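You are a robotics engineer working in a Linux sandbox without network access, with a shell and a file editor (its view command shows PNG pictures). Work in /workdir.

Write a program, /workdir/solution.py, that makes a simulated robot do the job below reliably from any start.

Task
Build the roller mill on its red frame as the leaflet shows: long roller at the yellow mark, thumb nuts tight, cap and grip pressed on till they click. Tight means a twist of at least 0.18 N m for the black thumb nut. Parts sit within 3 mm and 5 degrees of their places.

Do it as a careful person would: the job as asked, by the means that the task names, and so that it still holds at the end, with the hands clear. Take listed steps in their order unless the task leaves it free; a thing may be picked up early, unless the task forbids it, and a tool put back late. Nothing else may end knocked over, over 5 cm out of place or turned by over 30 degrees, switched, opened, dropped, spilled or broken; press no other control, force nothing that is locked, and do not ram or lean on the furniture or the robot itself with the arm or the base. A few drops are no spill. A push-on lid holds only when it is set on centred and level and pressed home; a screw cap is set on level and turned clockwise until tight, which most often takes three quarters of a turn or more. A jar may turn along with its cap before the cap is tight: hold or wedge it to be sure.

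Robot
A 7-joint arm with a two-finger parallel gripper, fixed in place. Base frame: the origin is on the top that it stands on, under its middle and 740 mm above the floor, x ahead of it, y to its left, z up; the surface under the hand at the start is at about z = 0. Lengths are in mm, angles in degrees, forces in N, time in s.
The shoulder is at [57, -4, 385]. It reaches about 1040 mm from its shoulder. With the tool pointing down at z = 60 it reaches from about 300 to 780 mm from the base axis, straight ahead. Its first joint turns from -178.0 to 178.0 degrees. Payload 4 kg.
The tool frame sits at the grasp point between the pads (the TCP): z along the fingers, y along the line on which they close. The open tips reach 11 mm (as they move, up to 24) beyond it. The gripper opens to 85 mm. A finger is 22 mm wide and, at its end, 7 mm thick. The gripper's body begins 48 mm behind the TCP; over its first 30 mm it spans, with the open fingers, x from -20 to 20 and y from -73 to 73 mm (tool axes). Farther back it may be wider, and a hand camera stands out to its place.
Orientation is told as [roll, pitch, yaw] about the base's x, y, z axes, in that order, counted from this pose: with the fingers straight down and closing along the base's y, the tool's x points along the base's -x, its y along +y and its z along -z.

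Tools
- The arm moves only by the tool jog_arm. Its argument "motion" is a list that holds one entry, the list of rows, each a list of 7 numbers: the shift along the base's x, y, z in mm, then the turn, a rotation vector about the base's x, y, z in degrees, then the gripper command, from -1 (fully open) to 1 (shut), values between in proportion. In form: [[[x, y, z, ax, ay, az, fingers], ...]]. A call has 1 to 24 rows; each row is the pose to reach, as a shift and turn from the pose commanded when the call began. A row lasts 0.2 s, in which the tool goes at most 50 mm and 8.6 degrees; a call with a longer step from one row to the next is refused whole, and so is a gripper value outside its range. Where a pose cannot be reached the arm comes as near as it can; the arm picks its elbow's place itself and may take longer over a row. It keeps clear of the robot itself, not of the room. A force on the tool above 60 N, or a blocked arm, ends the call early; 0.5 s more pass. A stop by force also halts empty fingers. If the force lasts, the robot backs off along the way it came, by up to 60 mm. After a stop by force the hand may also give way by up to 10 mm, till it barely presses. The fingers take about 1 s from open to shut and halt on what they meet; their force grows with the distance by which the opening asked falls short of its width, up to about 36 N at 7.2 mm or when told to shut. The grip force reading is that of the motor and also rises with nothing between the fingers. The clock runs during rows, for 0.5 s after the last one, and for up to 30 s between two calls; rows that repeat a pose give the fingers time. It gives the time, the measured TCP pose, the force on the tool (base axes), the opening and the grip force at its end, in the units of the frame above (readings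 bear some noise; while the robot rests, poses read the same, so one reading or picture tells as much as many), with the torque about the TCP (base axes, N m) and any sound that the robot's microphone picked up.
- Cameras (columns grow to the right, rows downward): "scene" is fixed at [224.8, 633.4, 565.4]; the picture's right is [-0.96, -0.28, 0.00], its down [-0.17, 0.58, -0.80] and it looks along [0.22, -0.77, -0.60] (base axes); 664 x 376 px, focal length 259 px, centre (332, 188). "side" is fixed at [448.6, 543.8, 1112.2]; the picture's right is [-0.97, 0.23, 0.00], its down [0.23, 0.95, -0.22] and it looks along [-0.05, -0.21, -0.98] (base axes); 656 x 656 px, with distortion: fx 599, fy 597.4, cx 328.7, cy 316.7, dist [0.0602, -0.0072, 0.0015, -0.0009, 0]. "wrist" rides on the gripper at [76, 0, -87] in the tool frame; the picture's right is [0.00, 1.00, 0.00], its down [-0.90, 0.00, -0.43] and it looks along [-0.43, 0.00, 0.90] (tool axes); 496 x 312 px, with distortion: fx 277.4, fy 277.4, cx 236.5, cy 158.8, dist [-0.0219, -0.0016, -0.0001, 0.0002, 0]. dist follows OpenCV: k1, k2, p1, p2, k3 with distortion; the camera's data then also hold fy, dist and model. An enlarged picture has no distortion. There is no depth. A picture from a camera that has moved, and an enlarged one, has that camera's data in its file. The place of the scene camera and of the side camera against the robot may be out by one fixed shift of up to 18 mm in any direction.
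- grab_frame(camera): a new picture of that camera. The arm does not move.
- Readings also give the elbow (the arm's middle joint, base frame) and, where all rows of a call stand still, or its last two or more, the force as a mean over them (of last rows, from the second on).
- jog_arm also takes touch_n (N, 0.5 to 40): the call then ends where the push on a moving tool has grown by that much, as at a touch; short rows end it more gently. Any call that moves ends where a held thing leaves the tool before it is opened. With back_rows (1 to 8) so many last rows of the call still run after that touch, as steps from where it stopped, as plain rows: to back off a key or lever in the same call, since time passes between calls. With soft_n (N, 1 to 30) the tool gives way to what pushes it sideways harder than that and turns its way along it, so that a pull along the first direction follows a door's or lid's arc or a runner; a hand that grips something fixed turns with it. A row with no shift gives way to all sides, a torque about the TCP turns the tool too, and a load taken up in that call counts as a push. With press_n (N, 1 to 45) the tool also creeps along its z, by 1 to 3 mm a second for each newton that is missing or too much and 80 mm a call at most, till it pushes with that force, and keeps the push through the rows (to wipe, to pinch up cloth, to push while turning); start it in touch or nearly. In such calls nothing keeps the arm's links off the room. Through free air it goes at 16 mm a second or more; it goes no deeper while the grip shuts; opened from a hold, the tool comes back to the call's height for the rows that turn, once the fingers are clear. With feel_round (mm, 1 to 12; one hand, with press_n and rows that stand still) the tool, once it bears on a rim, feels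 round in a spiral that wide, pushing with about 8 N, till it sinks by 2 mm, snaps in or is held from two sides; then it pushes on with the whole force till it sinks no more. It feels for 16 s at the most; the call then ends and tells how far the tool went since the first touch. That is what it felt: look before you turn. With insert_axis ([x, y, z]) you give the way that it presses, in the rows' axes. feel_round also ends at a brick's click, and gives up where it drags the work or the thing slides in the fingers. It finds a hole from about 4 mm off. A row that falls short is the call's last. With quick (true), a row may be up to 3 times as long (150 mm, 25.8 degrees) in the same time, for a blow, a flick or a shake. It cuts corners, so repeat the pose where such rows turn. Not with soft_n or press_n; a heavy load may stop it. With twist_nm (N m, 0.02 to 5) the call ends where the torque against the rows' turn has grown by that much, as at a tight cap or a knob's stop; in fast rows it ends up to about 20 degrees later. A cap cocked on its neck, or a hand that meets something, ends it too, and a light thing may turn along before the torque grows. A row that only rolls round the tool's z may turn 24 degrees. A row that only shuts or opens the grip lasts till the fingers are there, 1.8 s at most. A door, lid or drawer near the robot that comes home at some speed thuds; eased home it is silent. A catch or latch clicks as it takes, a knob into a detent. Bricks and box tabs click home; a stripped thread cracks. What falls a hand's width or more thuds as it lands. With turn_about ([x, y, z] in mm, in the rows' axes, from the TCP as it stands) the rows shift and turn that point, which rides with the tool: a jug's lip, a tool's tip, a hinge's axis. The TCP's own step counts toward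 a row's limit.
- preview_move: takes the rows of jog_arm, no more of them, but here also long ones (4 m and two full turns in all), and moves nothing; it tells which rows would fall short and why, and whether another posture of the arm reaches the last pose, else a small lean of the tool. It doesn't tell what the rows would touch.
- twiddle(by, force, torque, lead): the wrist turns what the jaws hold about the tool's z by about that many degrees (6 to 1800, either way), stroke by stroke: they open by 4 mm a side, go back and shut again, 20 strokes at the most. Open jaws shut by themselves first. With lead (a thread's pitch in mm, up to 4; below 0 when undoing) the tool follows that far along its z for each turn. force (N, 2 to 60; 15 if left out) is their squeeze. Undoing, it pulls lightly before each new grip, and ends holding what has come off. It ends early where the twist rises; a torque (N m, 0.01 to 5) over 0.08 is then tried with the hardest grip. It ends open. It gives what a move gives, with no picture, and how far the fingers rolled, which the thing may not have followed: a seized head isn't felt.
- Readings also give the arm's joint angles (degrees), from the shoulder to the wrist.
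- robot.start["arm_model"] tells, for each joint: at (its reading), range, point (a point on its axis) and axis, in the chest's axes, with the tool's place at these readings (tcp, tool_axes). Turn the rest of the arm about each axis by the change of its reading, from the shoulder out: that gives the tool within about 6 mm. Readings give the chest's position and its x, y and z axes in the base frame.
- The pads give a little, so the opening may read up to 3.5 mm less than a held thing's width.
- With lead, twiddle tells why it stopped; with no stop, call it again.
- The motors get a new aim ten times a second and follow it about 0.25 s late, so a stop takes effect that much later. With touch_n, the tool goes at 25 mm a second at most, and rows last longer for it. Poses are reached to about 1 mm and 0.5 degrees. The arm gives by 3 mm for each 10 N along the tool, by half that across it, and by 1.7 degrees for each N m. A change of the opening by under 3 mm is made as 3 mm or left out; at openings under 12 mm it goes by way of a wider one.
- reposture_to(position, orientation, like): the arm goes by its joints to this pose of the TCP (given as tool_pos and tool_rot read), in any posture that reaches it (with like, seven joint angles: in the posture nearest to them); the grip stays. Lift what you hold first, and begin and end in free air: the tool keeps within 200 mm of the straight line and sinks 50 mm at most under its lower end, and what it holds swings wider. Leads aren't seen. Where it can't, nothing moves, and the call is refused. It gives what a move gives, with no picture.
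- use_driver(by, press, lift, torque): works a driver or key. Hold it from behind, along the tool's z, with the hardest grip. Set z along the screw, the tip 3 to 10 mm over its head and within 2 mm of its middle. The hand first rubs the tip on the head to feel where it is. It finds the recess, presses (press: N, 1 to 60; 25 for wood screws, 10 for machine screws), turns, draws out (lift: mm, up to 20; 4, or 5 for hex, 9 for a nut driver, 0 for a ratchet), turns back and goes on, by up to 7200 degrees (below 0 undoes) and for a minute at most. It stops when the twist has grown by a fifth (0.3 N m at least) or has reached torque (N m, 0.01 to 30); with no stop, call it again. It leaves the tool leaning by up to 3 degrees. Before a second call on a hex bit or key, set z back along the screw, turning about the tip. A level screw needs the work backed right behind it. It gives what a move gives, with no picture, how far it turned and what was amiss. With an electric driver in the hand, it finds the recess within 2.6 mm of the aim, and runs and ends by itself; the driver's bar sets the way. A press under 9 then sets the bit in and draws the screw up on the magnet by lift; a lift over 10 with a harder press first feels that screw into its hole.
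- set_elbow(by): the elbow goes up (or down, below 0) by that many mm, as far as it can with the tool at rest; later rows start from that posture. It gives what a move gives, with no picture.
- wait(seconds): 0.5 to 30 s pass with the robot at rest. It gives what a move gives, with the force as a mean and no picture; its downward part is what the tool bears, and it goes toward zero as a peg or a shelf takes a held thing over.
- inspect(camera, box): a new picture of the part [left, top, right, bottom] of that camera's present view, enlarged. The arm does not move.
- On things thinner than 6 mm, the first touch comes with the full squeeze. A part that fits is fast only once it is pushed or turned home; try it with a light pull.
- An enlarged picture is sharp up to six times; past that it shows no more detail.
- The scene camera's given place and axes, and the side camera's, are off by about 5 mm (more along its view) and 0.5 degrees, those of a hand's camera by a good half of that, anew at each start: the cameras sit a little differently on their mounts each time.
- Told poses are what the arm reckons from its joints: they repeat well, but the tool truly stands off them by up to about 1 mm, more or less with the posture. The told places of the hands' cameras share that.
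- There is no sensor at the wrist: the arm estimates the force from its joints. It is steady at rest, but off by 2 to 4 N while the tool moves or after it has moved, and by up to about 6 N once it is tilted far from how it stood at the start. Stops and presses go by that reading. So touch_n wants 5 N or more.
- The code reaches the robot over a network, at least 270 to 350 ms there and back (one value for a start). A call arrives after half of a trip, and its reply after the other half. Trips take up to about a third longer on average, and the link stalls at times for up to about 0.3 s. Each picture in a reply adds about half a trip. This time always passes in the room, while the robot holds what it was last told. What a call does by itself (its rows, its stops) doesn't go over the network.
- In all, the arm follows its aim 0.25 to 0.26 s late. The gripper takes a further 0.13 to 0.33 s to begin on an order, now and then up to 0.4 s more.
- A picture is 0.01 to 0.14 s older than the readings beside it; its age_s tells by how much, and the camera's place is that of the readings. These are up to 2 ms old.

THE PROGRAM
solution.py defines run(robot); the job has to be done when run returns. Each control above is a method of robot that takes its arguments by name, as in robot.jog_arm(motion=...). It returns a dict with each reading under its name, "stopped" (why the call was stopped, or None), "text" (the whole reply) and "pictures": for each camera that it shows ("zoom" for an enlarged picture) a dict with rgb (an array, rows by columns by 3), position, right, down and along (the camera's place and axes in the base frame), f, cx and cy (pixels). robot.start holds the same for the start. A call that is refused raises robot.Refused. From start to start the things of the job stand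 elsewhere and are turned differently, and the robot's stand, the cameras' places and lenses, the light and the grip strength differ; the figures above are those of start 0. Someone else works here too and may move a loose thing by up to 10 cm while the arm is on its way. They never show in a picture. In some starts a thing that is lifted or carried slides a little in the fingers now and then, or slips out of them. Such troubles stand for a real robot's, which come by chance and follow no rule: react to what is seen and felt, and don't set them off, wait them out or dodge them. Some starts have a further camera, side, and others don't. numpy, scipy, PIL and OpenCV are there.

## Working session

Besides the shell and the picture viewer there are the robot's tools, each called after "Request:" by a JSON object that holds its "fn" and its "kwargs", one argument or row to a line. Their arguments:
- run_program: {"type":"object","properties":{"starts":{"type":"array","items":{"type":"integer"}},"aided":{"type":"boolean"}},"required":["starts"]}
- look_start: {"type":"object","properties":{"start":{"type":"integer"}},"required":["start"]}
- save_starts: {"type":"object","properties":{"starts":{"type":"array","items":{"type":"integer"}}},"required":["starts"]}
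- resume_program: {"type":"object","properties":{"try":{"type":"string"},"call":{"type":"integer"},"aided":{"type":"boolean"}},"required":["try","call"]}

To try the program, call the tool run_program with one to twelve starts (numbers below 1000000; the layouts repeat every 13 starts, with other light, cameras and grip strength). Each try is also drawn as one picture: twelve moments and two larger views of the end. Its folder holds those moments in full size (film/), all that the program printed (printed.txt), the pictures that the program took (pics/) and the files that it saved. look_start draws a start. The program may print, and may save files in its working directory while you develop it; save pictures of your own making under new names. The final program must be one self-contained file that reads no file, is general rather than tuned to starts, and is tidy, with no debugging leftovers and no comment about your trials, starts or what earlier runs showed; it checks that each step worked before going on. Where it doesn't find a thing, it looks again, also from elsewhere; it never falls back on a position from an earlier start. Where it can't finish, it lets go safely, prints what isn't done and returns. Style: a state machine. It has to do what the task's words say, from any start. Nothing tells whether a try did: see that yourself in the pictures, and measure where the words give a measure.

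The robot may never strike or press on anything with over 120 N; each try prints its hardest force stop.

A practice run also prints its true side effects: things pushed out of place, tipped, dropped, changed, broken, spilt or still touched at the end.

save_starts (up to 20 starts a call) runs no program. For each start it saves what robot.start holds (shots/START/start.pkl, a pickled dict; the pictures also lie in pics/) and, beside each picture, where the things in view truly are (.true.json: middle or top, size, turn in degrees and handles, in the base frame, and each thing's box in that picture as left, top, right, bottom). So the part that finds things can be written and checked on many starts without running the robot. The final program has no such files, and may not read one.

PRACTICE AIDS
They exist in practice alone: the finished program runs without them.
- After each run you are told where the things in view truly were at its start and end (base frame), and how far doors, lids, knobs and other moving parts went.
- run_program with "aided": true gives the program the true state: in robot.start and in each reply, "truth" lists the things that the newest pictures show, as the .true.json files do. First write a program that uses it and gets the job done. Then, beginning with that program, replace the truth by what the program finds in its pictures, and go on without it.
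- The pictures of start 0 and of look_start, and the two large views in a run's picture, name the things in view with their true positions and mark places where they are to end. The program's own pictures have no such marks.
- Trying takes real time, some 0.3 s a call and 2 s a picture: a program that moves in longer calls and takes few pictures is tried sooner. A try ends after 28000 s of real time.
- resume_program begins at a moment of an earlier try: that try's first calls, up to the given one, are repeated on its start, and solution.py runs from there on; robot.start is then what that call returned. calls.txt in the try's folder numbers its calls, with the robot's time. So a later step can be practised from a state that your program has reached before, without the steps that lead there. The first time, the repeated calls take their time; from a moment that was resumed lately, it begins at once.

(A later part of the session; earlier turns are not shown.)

```bash
cd /workdir && cat src/b_shape* src/c_models*
```

```text
# ---------------------------------------------------------------- shapes


class Shape:
    """A model made of upright cylinders and blocks, with the edges that a picture shows of it."""

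    def __init__(self, step=1.0):
        self.step = step
        self.cylinders, self.blocks, self.flanks = [], [], []
        self.points, self.tangents = np.zeros((0, 3)), np.zeros((0, 3))

    def trace(self, points, tangents):
        self.points = np.vstack([self.points, points])
        self.tangents = np.vstack([self.tangents, np.broadcast_to(tangents, points.shape)])
        return self

    def line(self, a, b):
        a, b = np.array(a, float), np.array(b, float)
        count = max(2, int(norm(b - a) / self.step + 0.37))
        return self.trace(a + np.outer((np.arange(count) + 0.5) / count, b - a), unit(b - a))

    def outline(self, corners, z):
        for a, b in zip(corners, np.roll(corners, 1, axis=0)):
            self.line((*a, z), (*b, z))
        return self

    def rectangle(self, x0, x1, y0, y1, z):
        return self.outline([(x0, y0), (x1, y0), (x1, y1), (x0, y1)], z)

    def hexagon(self, flats, z, down_to=None):
        """A hexagon with a corner on the x axis."""
        corners = [heading(60 * k)[:2] * flats / np.sqrt(3) for k in range(6)]
        for corner in corners if down_to is not None else ():
            self.line((*corner, z), (*corner, down_to))
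        return self.outline(corners, z)

    def ring(self, radius, z, x=0.0, y=0.0):
        count = max(20, int(2 * np.pi * radius / self.step))
        radial = np.array([heading(a) for a in np.arange(count) * 360 / count])
        return self.trace(radial * radius + (x, y, z), np.cross(UP, radial))

    def core(self, radius, z0, z1, x=0.0, y=0.0):
        self.cylinders.append((x, y, radius, z0, z1))
        return self

    def cylinder(self, radius, z0, z1, x=0.0, y=0.0, top=0.0, foot=0.0):
        """A cylinder whose ends may be bevelled."""
        self.flanks.append((x, y, radius, z0 + foot, z1 - top))
        self.core(radius, z0 + foot, z1 - top, x, y)
        self.ring(radius, z0 + foot, x, y).ring(radius, z1 - top, x, y)
        if top:
            self.core(radius - top, z1 - top, z1, x, y).ring(radius - top, z1, x, y)
        if foot:
            self.core(radius - foot, z0, z0 + foot, x, y).ring(radius - foot, z0, x, y)
        return self

    def solid(self, x0, x1, y0, y1, z0, z1):
        self.blocks.append(np.sort([(x0, y0, z0), (x1, y1, z1)], axis=0))
        return self

    def block(self, x0, x1, y0, y1, z0, z1):
        for x, y in product((x0, x1), (y0, y1)):
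            self.line((x, y, z0), (x, y, z1))
        return self.solid(x0, x1, y0, y1, z0, z1).rectangle(x0, x1, y0, y1, z0).rectangle(x0, x1, y0, y1, z1)

    def edges(self, eye):
        """Points and directions of the edges that are seen from this place."""
        points, tangents = [self.points], [self.tangents]
        for x, y, radius, z0, z1 in self.flanks:
            away = eye[:2] - (x, y)
            if norm(away) > 1.2 * radius:
                heights = steps(z0, z1, self.step)[1:-1]
                for side in (-1, 1):
                    rim = heading(bearing(away) + side * np.degrees(np.arccos(radius / norm(away))))
                    points.append(rim * radius + (x, y, 0) + np.outer(heights, UP))
                    tangents.append(np.tile(UP, (len(heights), 1)))
        points, tangents = np.vstack(points), np.vstack(tangents)
        seen = ~self.hides(points, eye) & (abs(np.sum(unit(eye - points) * tangents, axis=1)) < 0.97)
        return points[seen], tangents[seen]

    def hides(self, points, eye, grow=-0.08):
        """Whether the shape lies between each point and the eye."""
        ray = eye - points
        ray[ray == 0] = 1e-9
        hidden = np.zeros(len(points), bool)
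        for low, high in self.blocks:
            a, b = (low - grow - points) / ray, (high + grow - points) / ray
            hidden |= np.maximum(np.minimum(a, b).max(1), 0) < np.minimum(np.maximum(a, b).min(1), 1)
        square = np.sum(ray[:, :2] ** 2, axis=1)
        for x, y, radius, z0, z1 in self.cylinders:
            off = points[:, :2] - (x, y)
            nearest = -np.sum(off * ray[:, :2], axis=1) / square
            half = np.sqrt(np.maximum(nearest ** 2 - (np.sum(off ** 2, axis=1) - (radius + grow) ** 2) / square, 0))
            a, b = (z0 - grow - points[:, 2]) / ray[:, 2], (z1 + grow - points[:, 2]) / ray[:, 2]
            enter = np.maximum(np.maximum(nearest - half, np.minimum(a, b)), 0)
            hidden |= enter < np.minimum(np.minimum(nearest + half, np.maximum(a, b)), 1)
        return hidden

    def distance(self, points):
        """How far each point lies outside the shape."""
        columns = np.ascontiguousarray(points.T)
        gaps = [abs(columns - (low + high)[:, None] / 2) - (high - low)[:, None] / 2 for low, high in self.blocks]
        gaps += [np.array([np.hypot(columns[0] - x, columns[1] - y) - radius, abs(columns[2] - (z0 + z1) / 2) - (z1 - z0) / 2])
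                 for x, y, radius, z0, z1 in self.cylinders]
        return np.min([np.sqrt(np.sum(np.maximum(gap, 0) ** 2, axis=0)) + np.minimum(gap.max(0), 0) for gap in gaps], axis=0)

    @cached_property
    def hulls(self):
        """For each solid, points that span it."""
        circle = np.array([heading(a) for a in range(0, 360, 20)])
        return [np.array(list(product(*box.T))) for box in self.blocks] + [
            np.vstack([circle * radius + (x, y, z0), circle * radius + (x, y, z1)])
            for x, y, radius, z0, z1 in self.cylinders]

    @cached_property
    def ball(self):
        """The middle and the radius of a ball round the shape."""
        corners = np.vstack(self.hulls)
        middle = (corners.min(0) + corners.max(0)) / 2
        return middle, norm(corners - middle).max() + 1

    @cached_property
    def skin(self):
        """Points all over the surface."""
        step, patches = max(3.0, 2 * self.step), []
        for (low, high), face in product(self.blocks, range(3)):
            axes = [(low[k], high[k]) if k == face else steps(low[k], high[k], step) for k in range(3)]
            patches.append(np.stack(np.meshgrid(*axes), -1).reshape(-1, 3))
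        for x, y, radius, z0, z1 in self.cylinders:
            circle = np.array([heading(a) for a in steps(0, 360, min(30, np.degrees(step / radius)))])
            patches += [circle * radius + (x, y, z) for z in steps(z0, z1, step)]
            patches += [circle * r + (x, y, z) for r in steps(0, radius, 2 * step)[1:-1] for z in (z0, z1)]
        points = np.vstack(patches)
        return points[self.distance(points) > -0.5]


# ---------------------------------------------------------------- the things of the job

HOLE, SLOT, ROD, CRANK_PIN = 17.0, 41.5, 66.0, 66.3
MARK = [(20.9, 39, 14.3), (17, 43, 14.3), (25, 43, 14.3)]  # points of the yellow mark on the frame
LEAFLET_LEAN = 30


@dataclass(eq=False)
class Kind:
    """A sort of thing. Its z axis is the one that points up in the finished mill."""
    name: str
    shape: Shape
    pinches: tuple = ()  # where the pads may take it: (x, lowest z, highest z, width along y)
    tilts: tuple = (0,)  # the turns about y at which it rests on a level top
    period: int = 0  # the turn about z after which it looks the same; 0 for a round thing
    rolls: tuple = ()  # the turns about x at which it rests too
    put_at: tuple = (0, 90)  # the tilts at which it may be let go on the table
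    reversible: bool = False  # either end may point up
    warm: bool = False  # bronze, wood, yellow or red, rather than grey
    black: bool = False
    balance: float = None  # the height of a heavy thing's centre of mass: held far beside it, the thing swings
    berth: float = 0.0  # the room that the hand always leaves it
    handle: tuple = None  # a round part of it by which it can be fetched from any side: (kind, pose)

    @cached_property
    def corners(self):
        return np.vstack(self.shape.hulls)

    @cached_property
    def middle(self):
        return (self.corners.min(0) + self.corners.max(0)) / 2

    @cached_property
    def size(self):
        return np.ptp(self.corners, axis=0)

    @cached_property
    def rests(self):
        return [self.resting(spin(y=tilt)) for tilt in self.tilts] + [self.resting(spin(x=roll)) for roll in self.rolls]

    def resting(self, turn):
        """Its pose at this turn on a level top, with its middle over the origin."""
        pose = turn @ shift(*-self.middle)
        return shift(z=-apply(pose, self.corners)[:, 2].min()) @ pose


@dataclass(eq=False)
class Thing:
    kind: Kind
    pose: np.ndarray
    loose: bool = True

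    @property
    def middle(self):
        return apply(self.pose, self.kind.middle)

    @property
    def corners(self):
        return apply(self.pose, self.kind.corners)

    @property
    def tilt(self):
        return tilt_of(self.pose)

    @property
    def upended(self):
        return turned_about(self.pose, self.middle, spin(*180 * self.pose[:3, 1]))


def frame_shape():
    """The frame on its board; the yellow mark lies at +x, +y."""
    shape = Shape(1.5).solid(-110, 110, -50, 50, 0, 14).rectangle(-109.7, 109.7, -49.7, 49.7, 14)
    shape.solid(-83, 83, -28.9, 28.9, 14, 30).rectangle(-83, 83, -28.9, 28.9, 30).solid(-131, 131, -12, 12, 0, 4)
    for side in (-1, 1):
        shape.ring(8.5, 30, side * HOLE).core(4, 30, 125.3, side * ROD).ring(3.05, 126.3, side * ROD)
        x = side * SLOT
        shape.solid(x - 5.7, x + 5.7, -28.3, 28.3, 30, 41.5).rectangle(x - 5.7, x + 5.7, -28.3, 28.3, 41.5)
        shape.rectangle(x - 3.05, x + 3.05, -25.5, 25.5, 41.5)
    return shape.rectangle(6, 35.8, 31.6, 47.5, 14.3).outline([(20.9, 32.3), (9.2, 46.4), (32.6, 46.4)], 14.3)


def tray_shape():
    shape = Shape(2).solid(-110, 110, -95, 95, 0, 28).rectangle(-110, 110, -95, 95, 28)
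    for x in (-80, -25):
        shape.ring(9, 28, x, 60).ring(9, 28, x, 5).ring(6, 28, x, -60)
    for y in (60, 5):
        shape.core(7, 28, 36, 30, y).core(3.4, 36, 43.7, 30, y).core(3.4, 28, 50, 85, y)
    return shape.solid(29, 41, -84, -26, 28, 40).solid(79, 91, -84, -26, 28, 40)


def leaflet_shape():
    """The leaflet's sheet, with z up along it and y toward its reader."""
    shape = Shape(5).solid(-210, 210, -130, 0, 0, 297)
    for x in (-210, 210):
        shape.line((x, 0, 0), (x, 0, 297))
    return shape.line((-210, 0, 0), (210, 0, 0)).line((-210, 0, 297), (210, 0, 297))


def roller_shape(hexagon_top):
    shape = Shape(0.8).cylinder(5, 0, 14).cylinder(16.2, 14, 74, top=1, foot=1).cylinder(5, 74, 100.3)
    return shape.core(4.6, 100.3, hexagon_top)


def shaft_end(hexagon_top):
    """The hexagon of a roller's shaft, which shows how the roller is turned."""
    return Shape(0.4).core(4.2, 100, hexagon_top - 1.1).hexagon(8.66, hexagon_top - 1, 102)


def gear_shape():
    tooth = [(13.55, -2.8, 0), (19.65, -1.05, 0), (19.65, 1.05, 0), (13.55, 2.8, 0)]
    teeth = np.vstack([apply(spin(z=30 * k), tooth) for k in range(12)])[:, :2]
    shape = Shape(0.6).core(19.6, 0, 8).outline(teeth, 0).outline(teeth, 8).cylinder(9.55, 8, 20)
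    for tooth_tip in teeth[norm(teeth) > 19]:
        shape.line((*tooth_tip, 0), (*tooth_tip, 8))
    return shape.hexagon(9.05, 0).hexagon(9.05, 20)


def crank_shape():
    shape = Shape(0.8).cylinder(10.55, 0, 10).cylinder(4, 9, 36, CRANK_PIN, top=0.75).block(7, 75.8, -6.55, 6.55, 0, 8.9)
    hexagon = [heading(30 + 60 * k)[:2] * 5.22 for k in range(6)]
    return shape.outline(hexagon, 0).outline(hexagon, 10)


def plate_shape():
    shape = Shape(1.2).block(-83, 83, -28, 28, 0, 12)
    for side, z in product((-1, 1), (0, 12)):
        shape.ring(8.5, z, side * HOLE).ring(4.7, z, side * ROD)
    return shape


FRAME = Kind("frame", frame_shape(), period=360)
TRAY = Kind("tray", tray_shape(), period=360)
LEAFLET = Kind("leaflet", leaflet_shape(), period=360, berth=6)
BUSH = Kind("bush", Shape(0.6).cylinder(8, 0, 10.5, foot=1).cylinder(11, 10.5, 18, top=0.5).ring(6.55, 18).ring(5.6, 0),
            ((0, 11, 17.6, 22), (0, 1, 10, 16)), (0, 73, 90, 180), warm=True)
PANEL = Kind("cheek panel", Shape(1.2).block(-2.4, 2.4, -24.9, 24.9, 0, 73.3),
             ((0, 50, 72, 50), (-2.4, 46, 54, 50), (2.4, 46, 54, 50)), (0, 90), 180, put_at=(90,), reversible=True)
ROLLER_PINCHES = ((0, 77, 112, 10), (0, 37, 59, 32.4))
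LONG_ROLLER = Kind("long roller", roller_shape(129).cylinder(3.4, 129, 138, top=0.75), ROLLER_PINCHES, (0, 90), balance=48)
SHORT_ROLLER = Kind("short roller", roller_shape(119).ring(3.6, 119), ROLLER_PINCHES, (0, 90), balance=47)
WASHER = Kind("washer", Shape(0.6).cylinder(11.9, 0, 5).ring(6.1, 5), ((0, 0, 5, 24),), put_at=(0,), reversible=True)
TUBE = Kind("spacer tube", Shape(0.8).cylinder(7.9, 0, 74).ring(4.6, 74).ring(4.6, 0), ((0, 50, 73, 16),), (0, 90),
            reversible=True)
PLATE = Kind("bearing plate", plate_shape(), ((0, 1.5, 12, 56), (-30, 1.5, 12, 56), (30, 1.5, 12, 56)), period=180,
             rolls=(90,), put_at=(0,), reversible=True, warm=True)
NUT = Kind("thumb nut", Shape(0.6).cylinder(9, 0, 4.6).cylinder(14.1, 4.6, 16.2, top=0.5).ring(4.85, 16.2).ring(4.85, 0),
           ((0, 5, 15.6, 28.5),), (0, 90, 180), black=True)
GEAR = Kind("gear", gear_shape(), ((0, 9.5, 20, 19), (0, 0.5, 7.5, 39)), (0, 90, 130, 180), 60, put_at=(0, 60))
PIN = Kind("crank pin", Shape(0.8).cylinder(4, 9, 36).core(80, 0, 11), ((0, 15, 35, 8),))
CRANK = Kind("crank", crank_shape(), ((24, 1.3, 8.9, 13),), (0, 161), 360, rolls=(90, -90), put_at=(0, 45),
             handle=(PIN, shift(CRANK_PIN)))
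CAP = Kind("cap", Shape(0.6).cylinder(9.55, 0, 13.8, top=2).ring(4, 0), ((0, 1.3, 11.6, 19),), (0, 90, 180), warm=True)
GRIP = Kind("grip", Shape(0.7).cylinder(11.05, 0, 40.1, top=3, foot=1).ring(5.3, 0).ring(11.05, 28.1),
            ((0, 12, 36, 22),), (0, 90, 180), warm=True)

MIRRORS = (LONG_ROLLER, SHORT_ROLLER, TUBE)  # their flanks take on the colours round them
SHAFT_ENDS = {LONG_ROLLER: shaft_end(130).cylinder(3.4, 130, 138, top=0.75),
              SHORT_ROLLER: shaft_end(119).hexagon(6.65, 119)}
CRANKED_END = Shape(0.5).cylinder(10.55, 120, 130).cylinder(3.4, 130, 138, top=0.75)  # the long roller's, with the crank's hub
TRAY_PLACES = [(WASHER, (30, 60, 36.3)), (WASHER, (30, 5, 36.3)), (TUBE, (85, 60, 28)), (TUBE, (85, 5, 28)),
               (PANEL, (35, -55, 28)), (PANEL, (85, -55, 28))]

# ---------------------------------------------------------------- the robot's own shape

STAND = Kind("stand", Shape(20).solid(-92, 122, -136, 217, 68, 102).core(122, 0, 68).core(52, 100, 300, 58)
             .core(30, 100, 1500, -58, 170).core(47, 100, 112, -58, 170).core(48, 810, 1500, -5, 165), berth=4)
HAND_BODY = (Shape(4.5).solid(-22, 22, -77, 77, -102, -51).core(43, -170, -98).core(50, -340, -170)
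             .solid(-59, -30, -19, 19, -170, -83).solid(38, 102, -16, 16, -170, -84).solid(30, 80, -49, 49, -178, -140))
CAMERA_ON_HAND = np.array([76.0, 0.0, -87.0])


def tip(gap):
    """How far the fingertips reach beyond the TCP."""
    return np.sqrt(57.15 ** 2 - (gap / 2 - 6.2) ** 2) - 32.75


@lru_cache(maxsize=None)
def fingers(gap):
    shape, inner, end = Shape(1.5), gap / 2, tip(gap)
    for side in (-1, 1):
        shape.solid(-11, 11, side * inner, side * (inner + 7), end - 38, end)
        shape.solid(-8, 8, side * (inner + 7), side * (inner + 13), end - 38, end - 6.5)
        shape.solid(-14, 14, side * (inner + 1), side * (inner + 20), -50, end - 38)
        shape.solid(-14, 14, side * (inner + 20), side * (inner + 33), -50, end - 43)
        shape.solid(-15, 15, side * (inner + 33), side * min(inner + 52, 76), -51, end - 54)
    return shape.solid(-20, 20, -26, 26, -51, -48)


@lru_cache(maxsize=None)
def hand_points(gap):
    return np.vstack([fingers(gap).skin, HAND_BODY.skin])


def pad_sides(gap):
    """The grey sides of the pads, which the hand camera sees in every picture."""
    shape, end = Shape(1.0), tip(gap)
    for side in (-1, 1):
        for out in (1.85, 7.0):
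            shape.line((11, side * (gap / 2 + out), end - 36), (11, side * (gap / 2 + out), end - 5))
        for z in (end - 36.95, end - 2.6):
            shape.trace(np.array([(11, side * (gap / 2 + out), z) for out in np.linspace(2.4, 6.4, 20)]), (0, 1, 0))
    return shape
```

```bash
cd /workdir && cp -r src /tmp/src_ctx9_a && cat dev/sub.py && cat src/a_geometry.py | sed -n 1,200p | grep -n "^def \|^from\|^import" && cat dev/z1.py | head -60 && cat dev/p1.py && for r in 18 20 37; do grep -h "  check\|  sight\|  mill" runs/031_start$r/log.txt | awk '{print $2,$4,$5,$6,$7}' | tr '\n' ';' | cut -c1-1800; echo; done
```

```text
def sub(p, *pairs):
    import glob
    p=glob.glob('/workdir/src/'+p+'*')[0]
    s=open(p).read()
    for a,b in pairs:
        assert s.count(a)==1, (p, a[:70], s.count(a))
        s=s.replace(a,b)
    open(p,'w').write(s)
6:from copy import copy
7:from dataclasses import dataclass
8:from enum import Enum, auto
9:from functools import cached_property, lru_cache
10:from itertools import chain, islice, product
12:import cv2
13:import numpy as np
14:from scipy.sparse.csgraph import dijkstra
15:from scipy.spatial.transform import Rotation
22:def rigid(turn=None, at=(0, 0, 0)):
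30:def shift(x=0.0, y=0.0, z=0.0):
34:def spin(x=0.0, y=0.0, z=0.0):
39:def nudge(six):
43:def inverse(pose):
47:def apply(pose, points):
51:def rotvec(pose):
55:def rotvec_between(poses, pose):
59:def norm(vector):
63:def unit(vector):
67:def wrap(angle, period=360.0):
71:def bearing(vector):
75:def heading(angle):
79:def angle_between(a, b):
83:def tilt_of(pose):
87:def swing(a, b):
92:def turned_about(pose, point, turn):
96:def apart(a, b):
101:def nearest(poses, pose):
105:def steps(low, high, step):
# z1.py RUN : plan at each PLAN mark in which the run found no plan
exec(open('dev/lib.py').read())
import time
def marks(n):
    M=[]
    with open(rundir(n)+'/marks.pkl','rb') as f:
        while True:
            try: M.append(pickle.load(f))
            except EOFError: return M
def setup(d,s):
    rb=FakeRobot(pickle.load(open(f'/workdir/shots/{s if s<17 else s%13}/start.pkl','rb')))
    job=Job(rb); global RESUME; RESUME=d; restore(job,None); RESUME=None
    job.arm.pose=d['hand']; job.arm.joints=d['joints']; job.arm.gap=d['gap']
    return job
if __name__=='__main__' and len(sys.argv)>1 and sys.argv[0].endswith('z1.py'):
  name=sys.argv[1]; M=marks(name); s=int(name.split('_')[1])
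  idx=eval(sys.argv[2]) if len(sys.argv)>2 else [i for i,d in enumerate(M[:-1]) if d['state']=='PLAN' and M[i+1]['state'] in('RECOVER','FINISH')][:3]
  for i in idx:
    job=setup(M[i],s); st=job.mill.next_step(); t0=time.time()
    print(i,st.name,[(t.middle.round(1),round(t.tilt)) for t in job.world.loose(st.kind)])
    m=job.planner.plan(st,job.mill.seats(st))
    if m is None: print('  NONE',round(time.time()-t0,1)); continue
    print('  ',m.thing.kind.name,'drag' if m.hold is None else 'stage' if m.stage else 'direct',m.reach.pose[:3,3],'lean',round(angle_between(m.reach.pose[:3,2],-UP)),'out',(m.way_out-m.reach.pose)[:3,3],round(time.time()-t0,1),'s')
# offline plan of a whole build, with routes, on the world of a run after its survey
exec(open('dev/lib.py').read())
import time
def marks(n):
    M=[]
    with open(rundir(n)+'/marks.pkl','rb') as f:
        while True:
            try: M.append(pickle.load(f))
            except EOFError: return M
for name in sys.argv[1].split(','):
    s=int(name.split('_')[1]); V=load(name)
    v=V[-1] if int(name.split('_')[0])<15 else next(x for x in V if x.d['below']==0)
    rb,w,arm,cam=fake(v,s if s<17 else s%13); w.unknown_below=0
    mill=Mill(w,cam,None); pl=Planner(w); print('== start',s)
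    def goto(r):
        t0=time.time(); ro=arm.route(r.gate,r.joints,14) or arm.route(r.gate,r.joints,6); arm.pose,arm.joints=r.gate,r.joints
        return ('NOROUTE' if ro is None else str(len(ro)-1))+(f'({time.time()-t0:.0f}s)' if time.time()-t0>2 else '')
    for st in mill.steps:
        for rep in range(4):
            seats=mill.seats(st); t0=time.time()
            if not w.loose(st.kind): print(st.name,'missing'); th=Thing(st.kind,seats[0]); w.things.append(th); break
            m=pl.plan(st,seats); dt=time.time()-t0
            if m is None: th=w.loose(st.kind)[0]; print(st.name,'NONE',th.middle.round(),round(dt,1)); break
            th=m.thing; arm.gap=m.reach.opening; r1=goto(m.reach)
            if m.hold is None: print(st.name,'DRAG',th.middle.round(),round(th.tilt),(m.way_out-m.reach.pose)[:3,3],f'{dt:.0f}s',r1); th.pose=shift(*(m.way_out-m.reach.pose)[:3,3])@th.pose; continue
            src=th.middle.round(); tilt=round(th.tilt); wary=CARES.index(pl.care)
            arm.load,arm.hold,arm.gap,arm.pose=th,m.hold,m.width,m.way_out; arm.joints=postures(m.way_out[None],m.reach.joints[2])[0][0]
            r=pl.placing_as_held(th,m.hold,m.width,m.stage or seats,25 if m.stage else st.entry+LOOK_HEIGHT,(0,) if m.stage else st.sweep)
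            r2=goto(r); arm.load=None
            l1,l2=round(angle_between(m.reach.pose[:3,2],-UP)),round(angle_between(r.pose[:3,2],-UP))
            if len(sys.argv)>2 or m.stage or 'NO' in r1+r2 or '(' in r1+r2 or dt>8 or max(l1,l2)>16 or r.drop>1 or wary>1:
                print(f"{st.name[:24]:24s}",th.kind.name[:6],src,tilt,'stage' if m.stage else '','lean',l1,'->',l2,'drop',r.drop,'wary',wary,f'{dt:.0f}s legs',r1,r2)
            if not m.stage: break
            th.pose=nearest(m.stage,r.pose@m.hold)
            if th.kind is BUSH and th.tilt>45: th.pose=shift(*th.middle*(1,1,0))@spin(z=bearing(th.pose[:3,2]))@BUSH.resting(spin(y=73))
        th.pose=seats[0]; th.loose=False; st.thing=th
mill match 0.78 by [;sight frame match 0.62 by;check bush match 0.6 by;mill match 0.83 by [-0.17;sight frame match 0.67 by;check bush match 0.69 by;mill match 0.75 by [;sight frame match 0.72 by;check cheek panel match 0.82;mill match 0.79 by [-0.26;sight frame match 0.8 by;check cheek panel match 0.9;mill match 0.69 by [;check cheek panel match 0.71;mill match 0.74 by [;check cheek panel match 0.84;mill match 0.85 by [-0.07;sight frame match 0.66 by;check cheek panel match 0.7;mill match 0.73 by [-0.1;sight bush match 0.73 by;check long roller match 0.65;mill match 0.72 by [;sight bush match 0.73 by;check short roller match 0.66;mill match 0.78 by [;sight long roller match 0.67;check washer match 0.77 by;mill match 0.8 by [-0.06;sight short roller match 0.74;check washer match 0.73 by;mill match 0.71 by [-0.24;sight frame match 0.84 by;check spacer tube match 0.75;mill match 0.78 by [-0.28;sight frame match 0.82 by;check spacer tube match 0.67;check cheek panel match 0.64;check cheek panel match 0.78;mill match 0.93 by [0.02;sight frame match 0.93 by;check bearing plate match 0.9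;mill match 0.79 by [-0.21;sight long roller match 0.74;check bush match 0.69 by;mill match 0.77 by [-0.42;sight short roller match 0.7;check bush match 0.73 by;mill match 0.72 by [-0.68;sight frame match 0.63 by;check thumb nut match 0.56;mill match 0.85 by [;sight frame match 0.75 by;check thumb nut match 0.6;mill match 0.74 by [-0.35;sight long roller match 0.78;check gear match 0.76 by;mill match 0.93 by [-0.44;sight short roller match 0.63;check gear match 0.77 by;mill match 0.78 by [;sight long roller match 0.0;check crank match 0.71 by;mill match 0.72 by [-0.3;sight crank match 0.81 by;check grip match 0.74 by;mill match 0.74 by [;sight long roller match 0.53;check cap match 0.75 by;mill

mill match 0.84 by [;sight frame match 0.69 by;check bush match 0.72 by;mill match 0.8 by [0.1;sight frame match 0.68 by;check bush match 0.75 by;mill match 0.79 by [-0.42;sight frame match 0.77 by;check cheek panel match 0.86;mill match 0.81 by [-0.11;sight frame match 0.79 by;check cheek panel match 0.87;mill match 0.76 by [0.31;sight bush match 0.77 by;check long roller match 0.67;mill match 0.73 by [0.26;sight bush match 0.76 by;check short roller match 0.68;mill match 0.81 by [-0.58;sight long roller match 0.73;check washer match 0.81 by;mill match 0.8 by [;sight short roller match 0.79;check washer match 0.74 by;mill match 0.79 by [-0.28;sight frame match 0.86 by;check spacer tube match 0.78;mill match 0.79 by [-0.03;sight frame match 0.82 by;check spacer tube match 0.79;check cheek panel match 0.79;check cheek panel match 0.67;mill match 0.65 by [-0.13;check cheek panel match 0.69;mill match 0.0 by [0.;sight frame match 0.0 by;check bearing plate match 0.86;mill match 0.74 by [0.19;sight long roller match 0.77;check bush match 0.76 by;mill match 0.76 by [-0.28;sight short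 roller match 0.65;check bush match 0.75 by;mill match 0.74 by [;sight frame match 0.77 by;check thumb nut match 0.57;mill match 0.94 by [-0.54;sight frame match 0.54 by;check thumb nut match 0.6;mill match 0.7 by [;sight long roller match 0.81;check gear match 0.72 by;mill match 0.85 by [;sight short roller match 0.75;check gear match 0.8 by;mill match 0.88 by [-0.09;sight long roller match 0.0;check crank match 0.7 by;mill match 0.78 by [-0.48;sight crank match 0.82 by;check grip match 0.74 by;mill match 0.81 by [;sight long roller match 0.49;check cap match 0.78 by;mill match 0.82 by [;

mill match 0.8 by [;sight frame match 0.69 by;check bush match 0.71 by;mill match 0.85 by [-0.03;sight frame match 0.77 by;check bush match 0.8 by;mill match 0.79 by [-0.35;sight frame match 0.69 by;check cheek panel match 0.85;mill match 0.84 by [-0.03;sight frame match 0.64 by;check cheek panel match 0.78;mill match 0.79 by [-0.03;sight bush match 0.72 by;check long roller match 0.64;mill match 0.8 by [0.01;sight bush match 0.72 by;check short roller match 0.64;mill match 0.8 by [;sight long roller match 0.81;check washer match 0.75 by;mill match 0.82 by [;sight short roller match 0.76;check washer match 0.79 by;mill match 0.81 by [;sight frame match 0.84 by;check spacer tube match 0.68;mill match 0.79 by [-0.25;sight frame match 0.73 by;check spacer tube match 0.59;check cheek panel match 0.8;mill match 0.72 by [;check cheek panel match 0.67;mill match 0.74 by [-0.38;check cheek panel match 0.79;mill match 0.78 by [;sight frame match 0.75 by;check cheek panel match 0.79;check cheek panel match 0.76;check cheek panel match 0.93;mill match 0.0 by [0.;sight frame match 0.0 by;check bearing plate match 0.91;mill match 0.73 by [-0.3;sight long roller match 0.72;check bush match 0.75 by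;mill match 0.85 by [-0.1;sight short roller match 0.66;check bush match 0.73 by;mill match 0.76 by [;sight frame match 0.75 by;check thumb nut match 0.55;mill match 0.92 by [-0.81;sight frame match 0.55 by;check thumb nut match 0.62;mill match 0.77 by [-0.11;sight long roller match 0.69;check gear match 0.77 by;mill match 0.87 by [0.5;sight short roller match 0.74;check gear match 0.8 by;mill match 0.72 by [-0.86;sight long roller match 0.68;check crank match 0.7 by;mill match 0.66 by [;sight crank match 0.82 by;check grip match 0.69 by;mill match 0.71 by [;sight long roller match 0.46;chec
```

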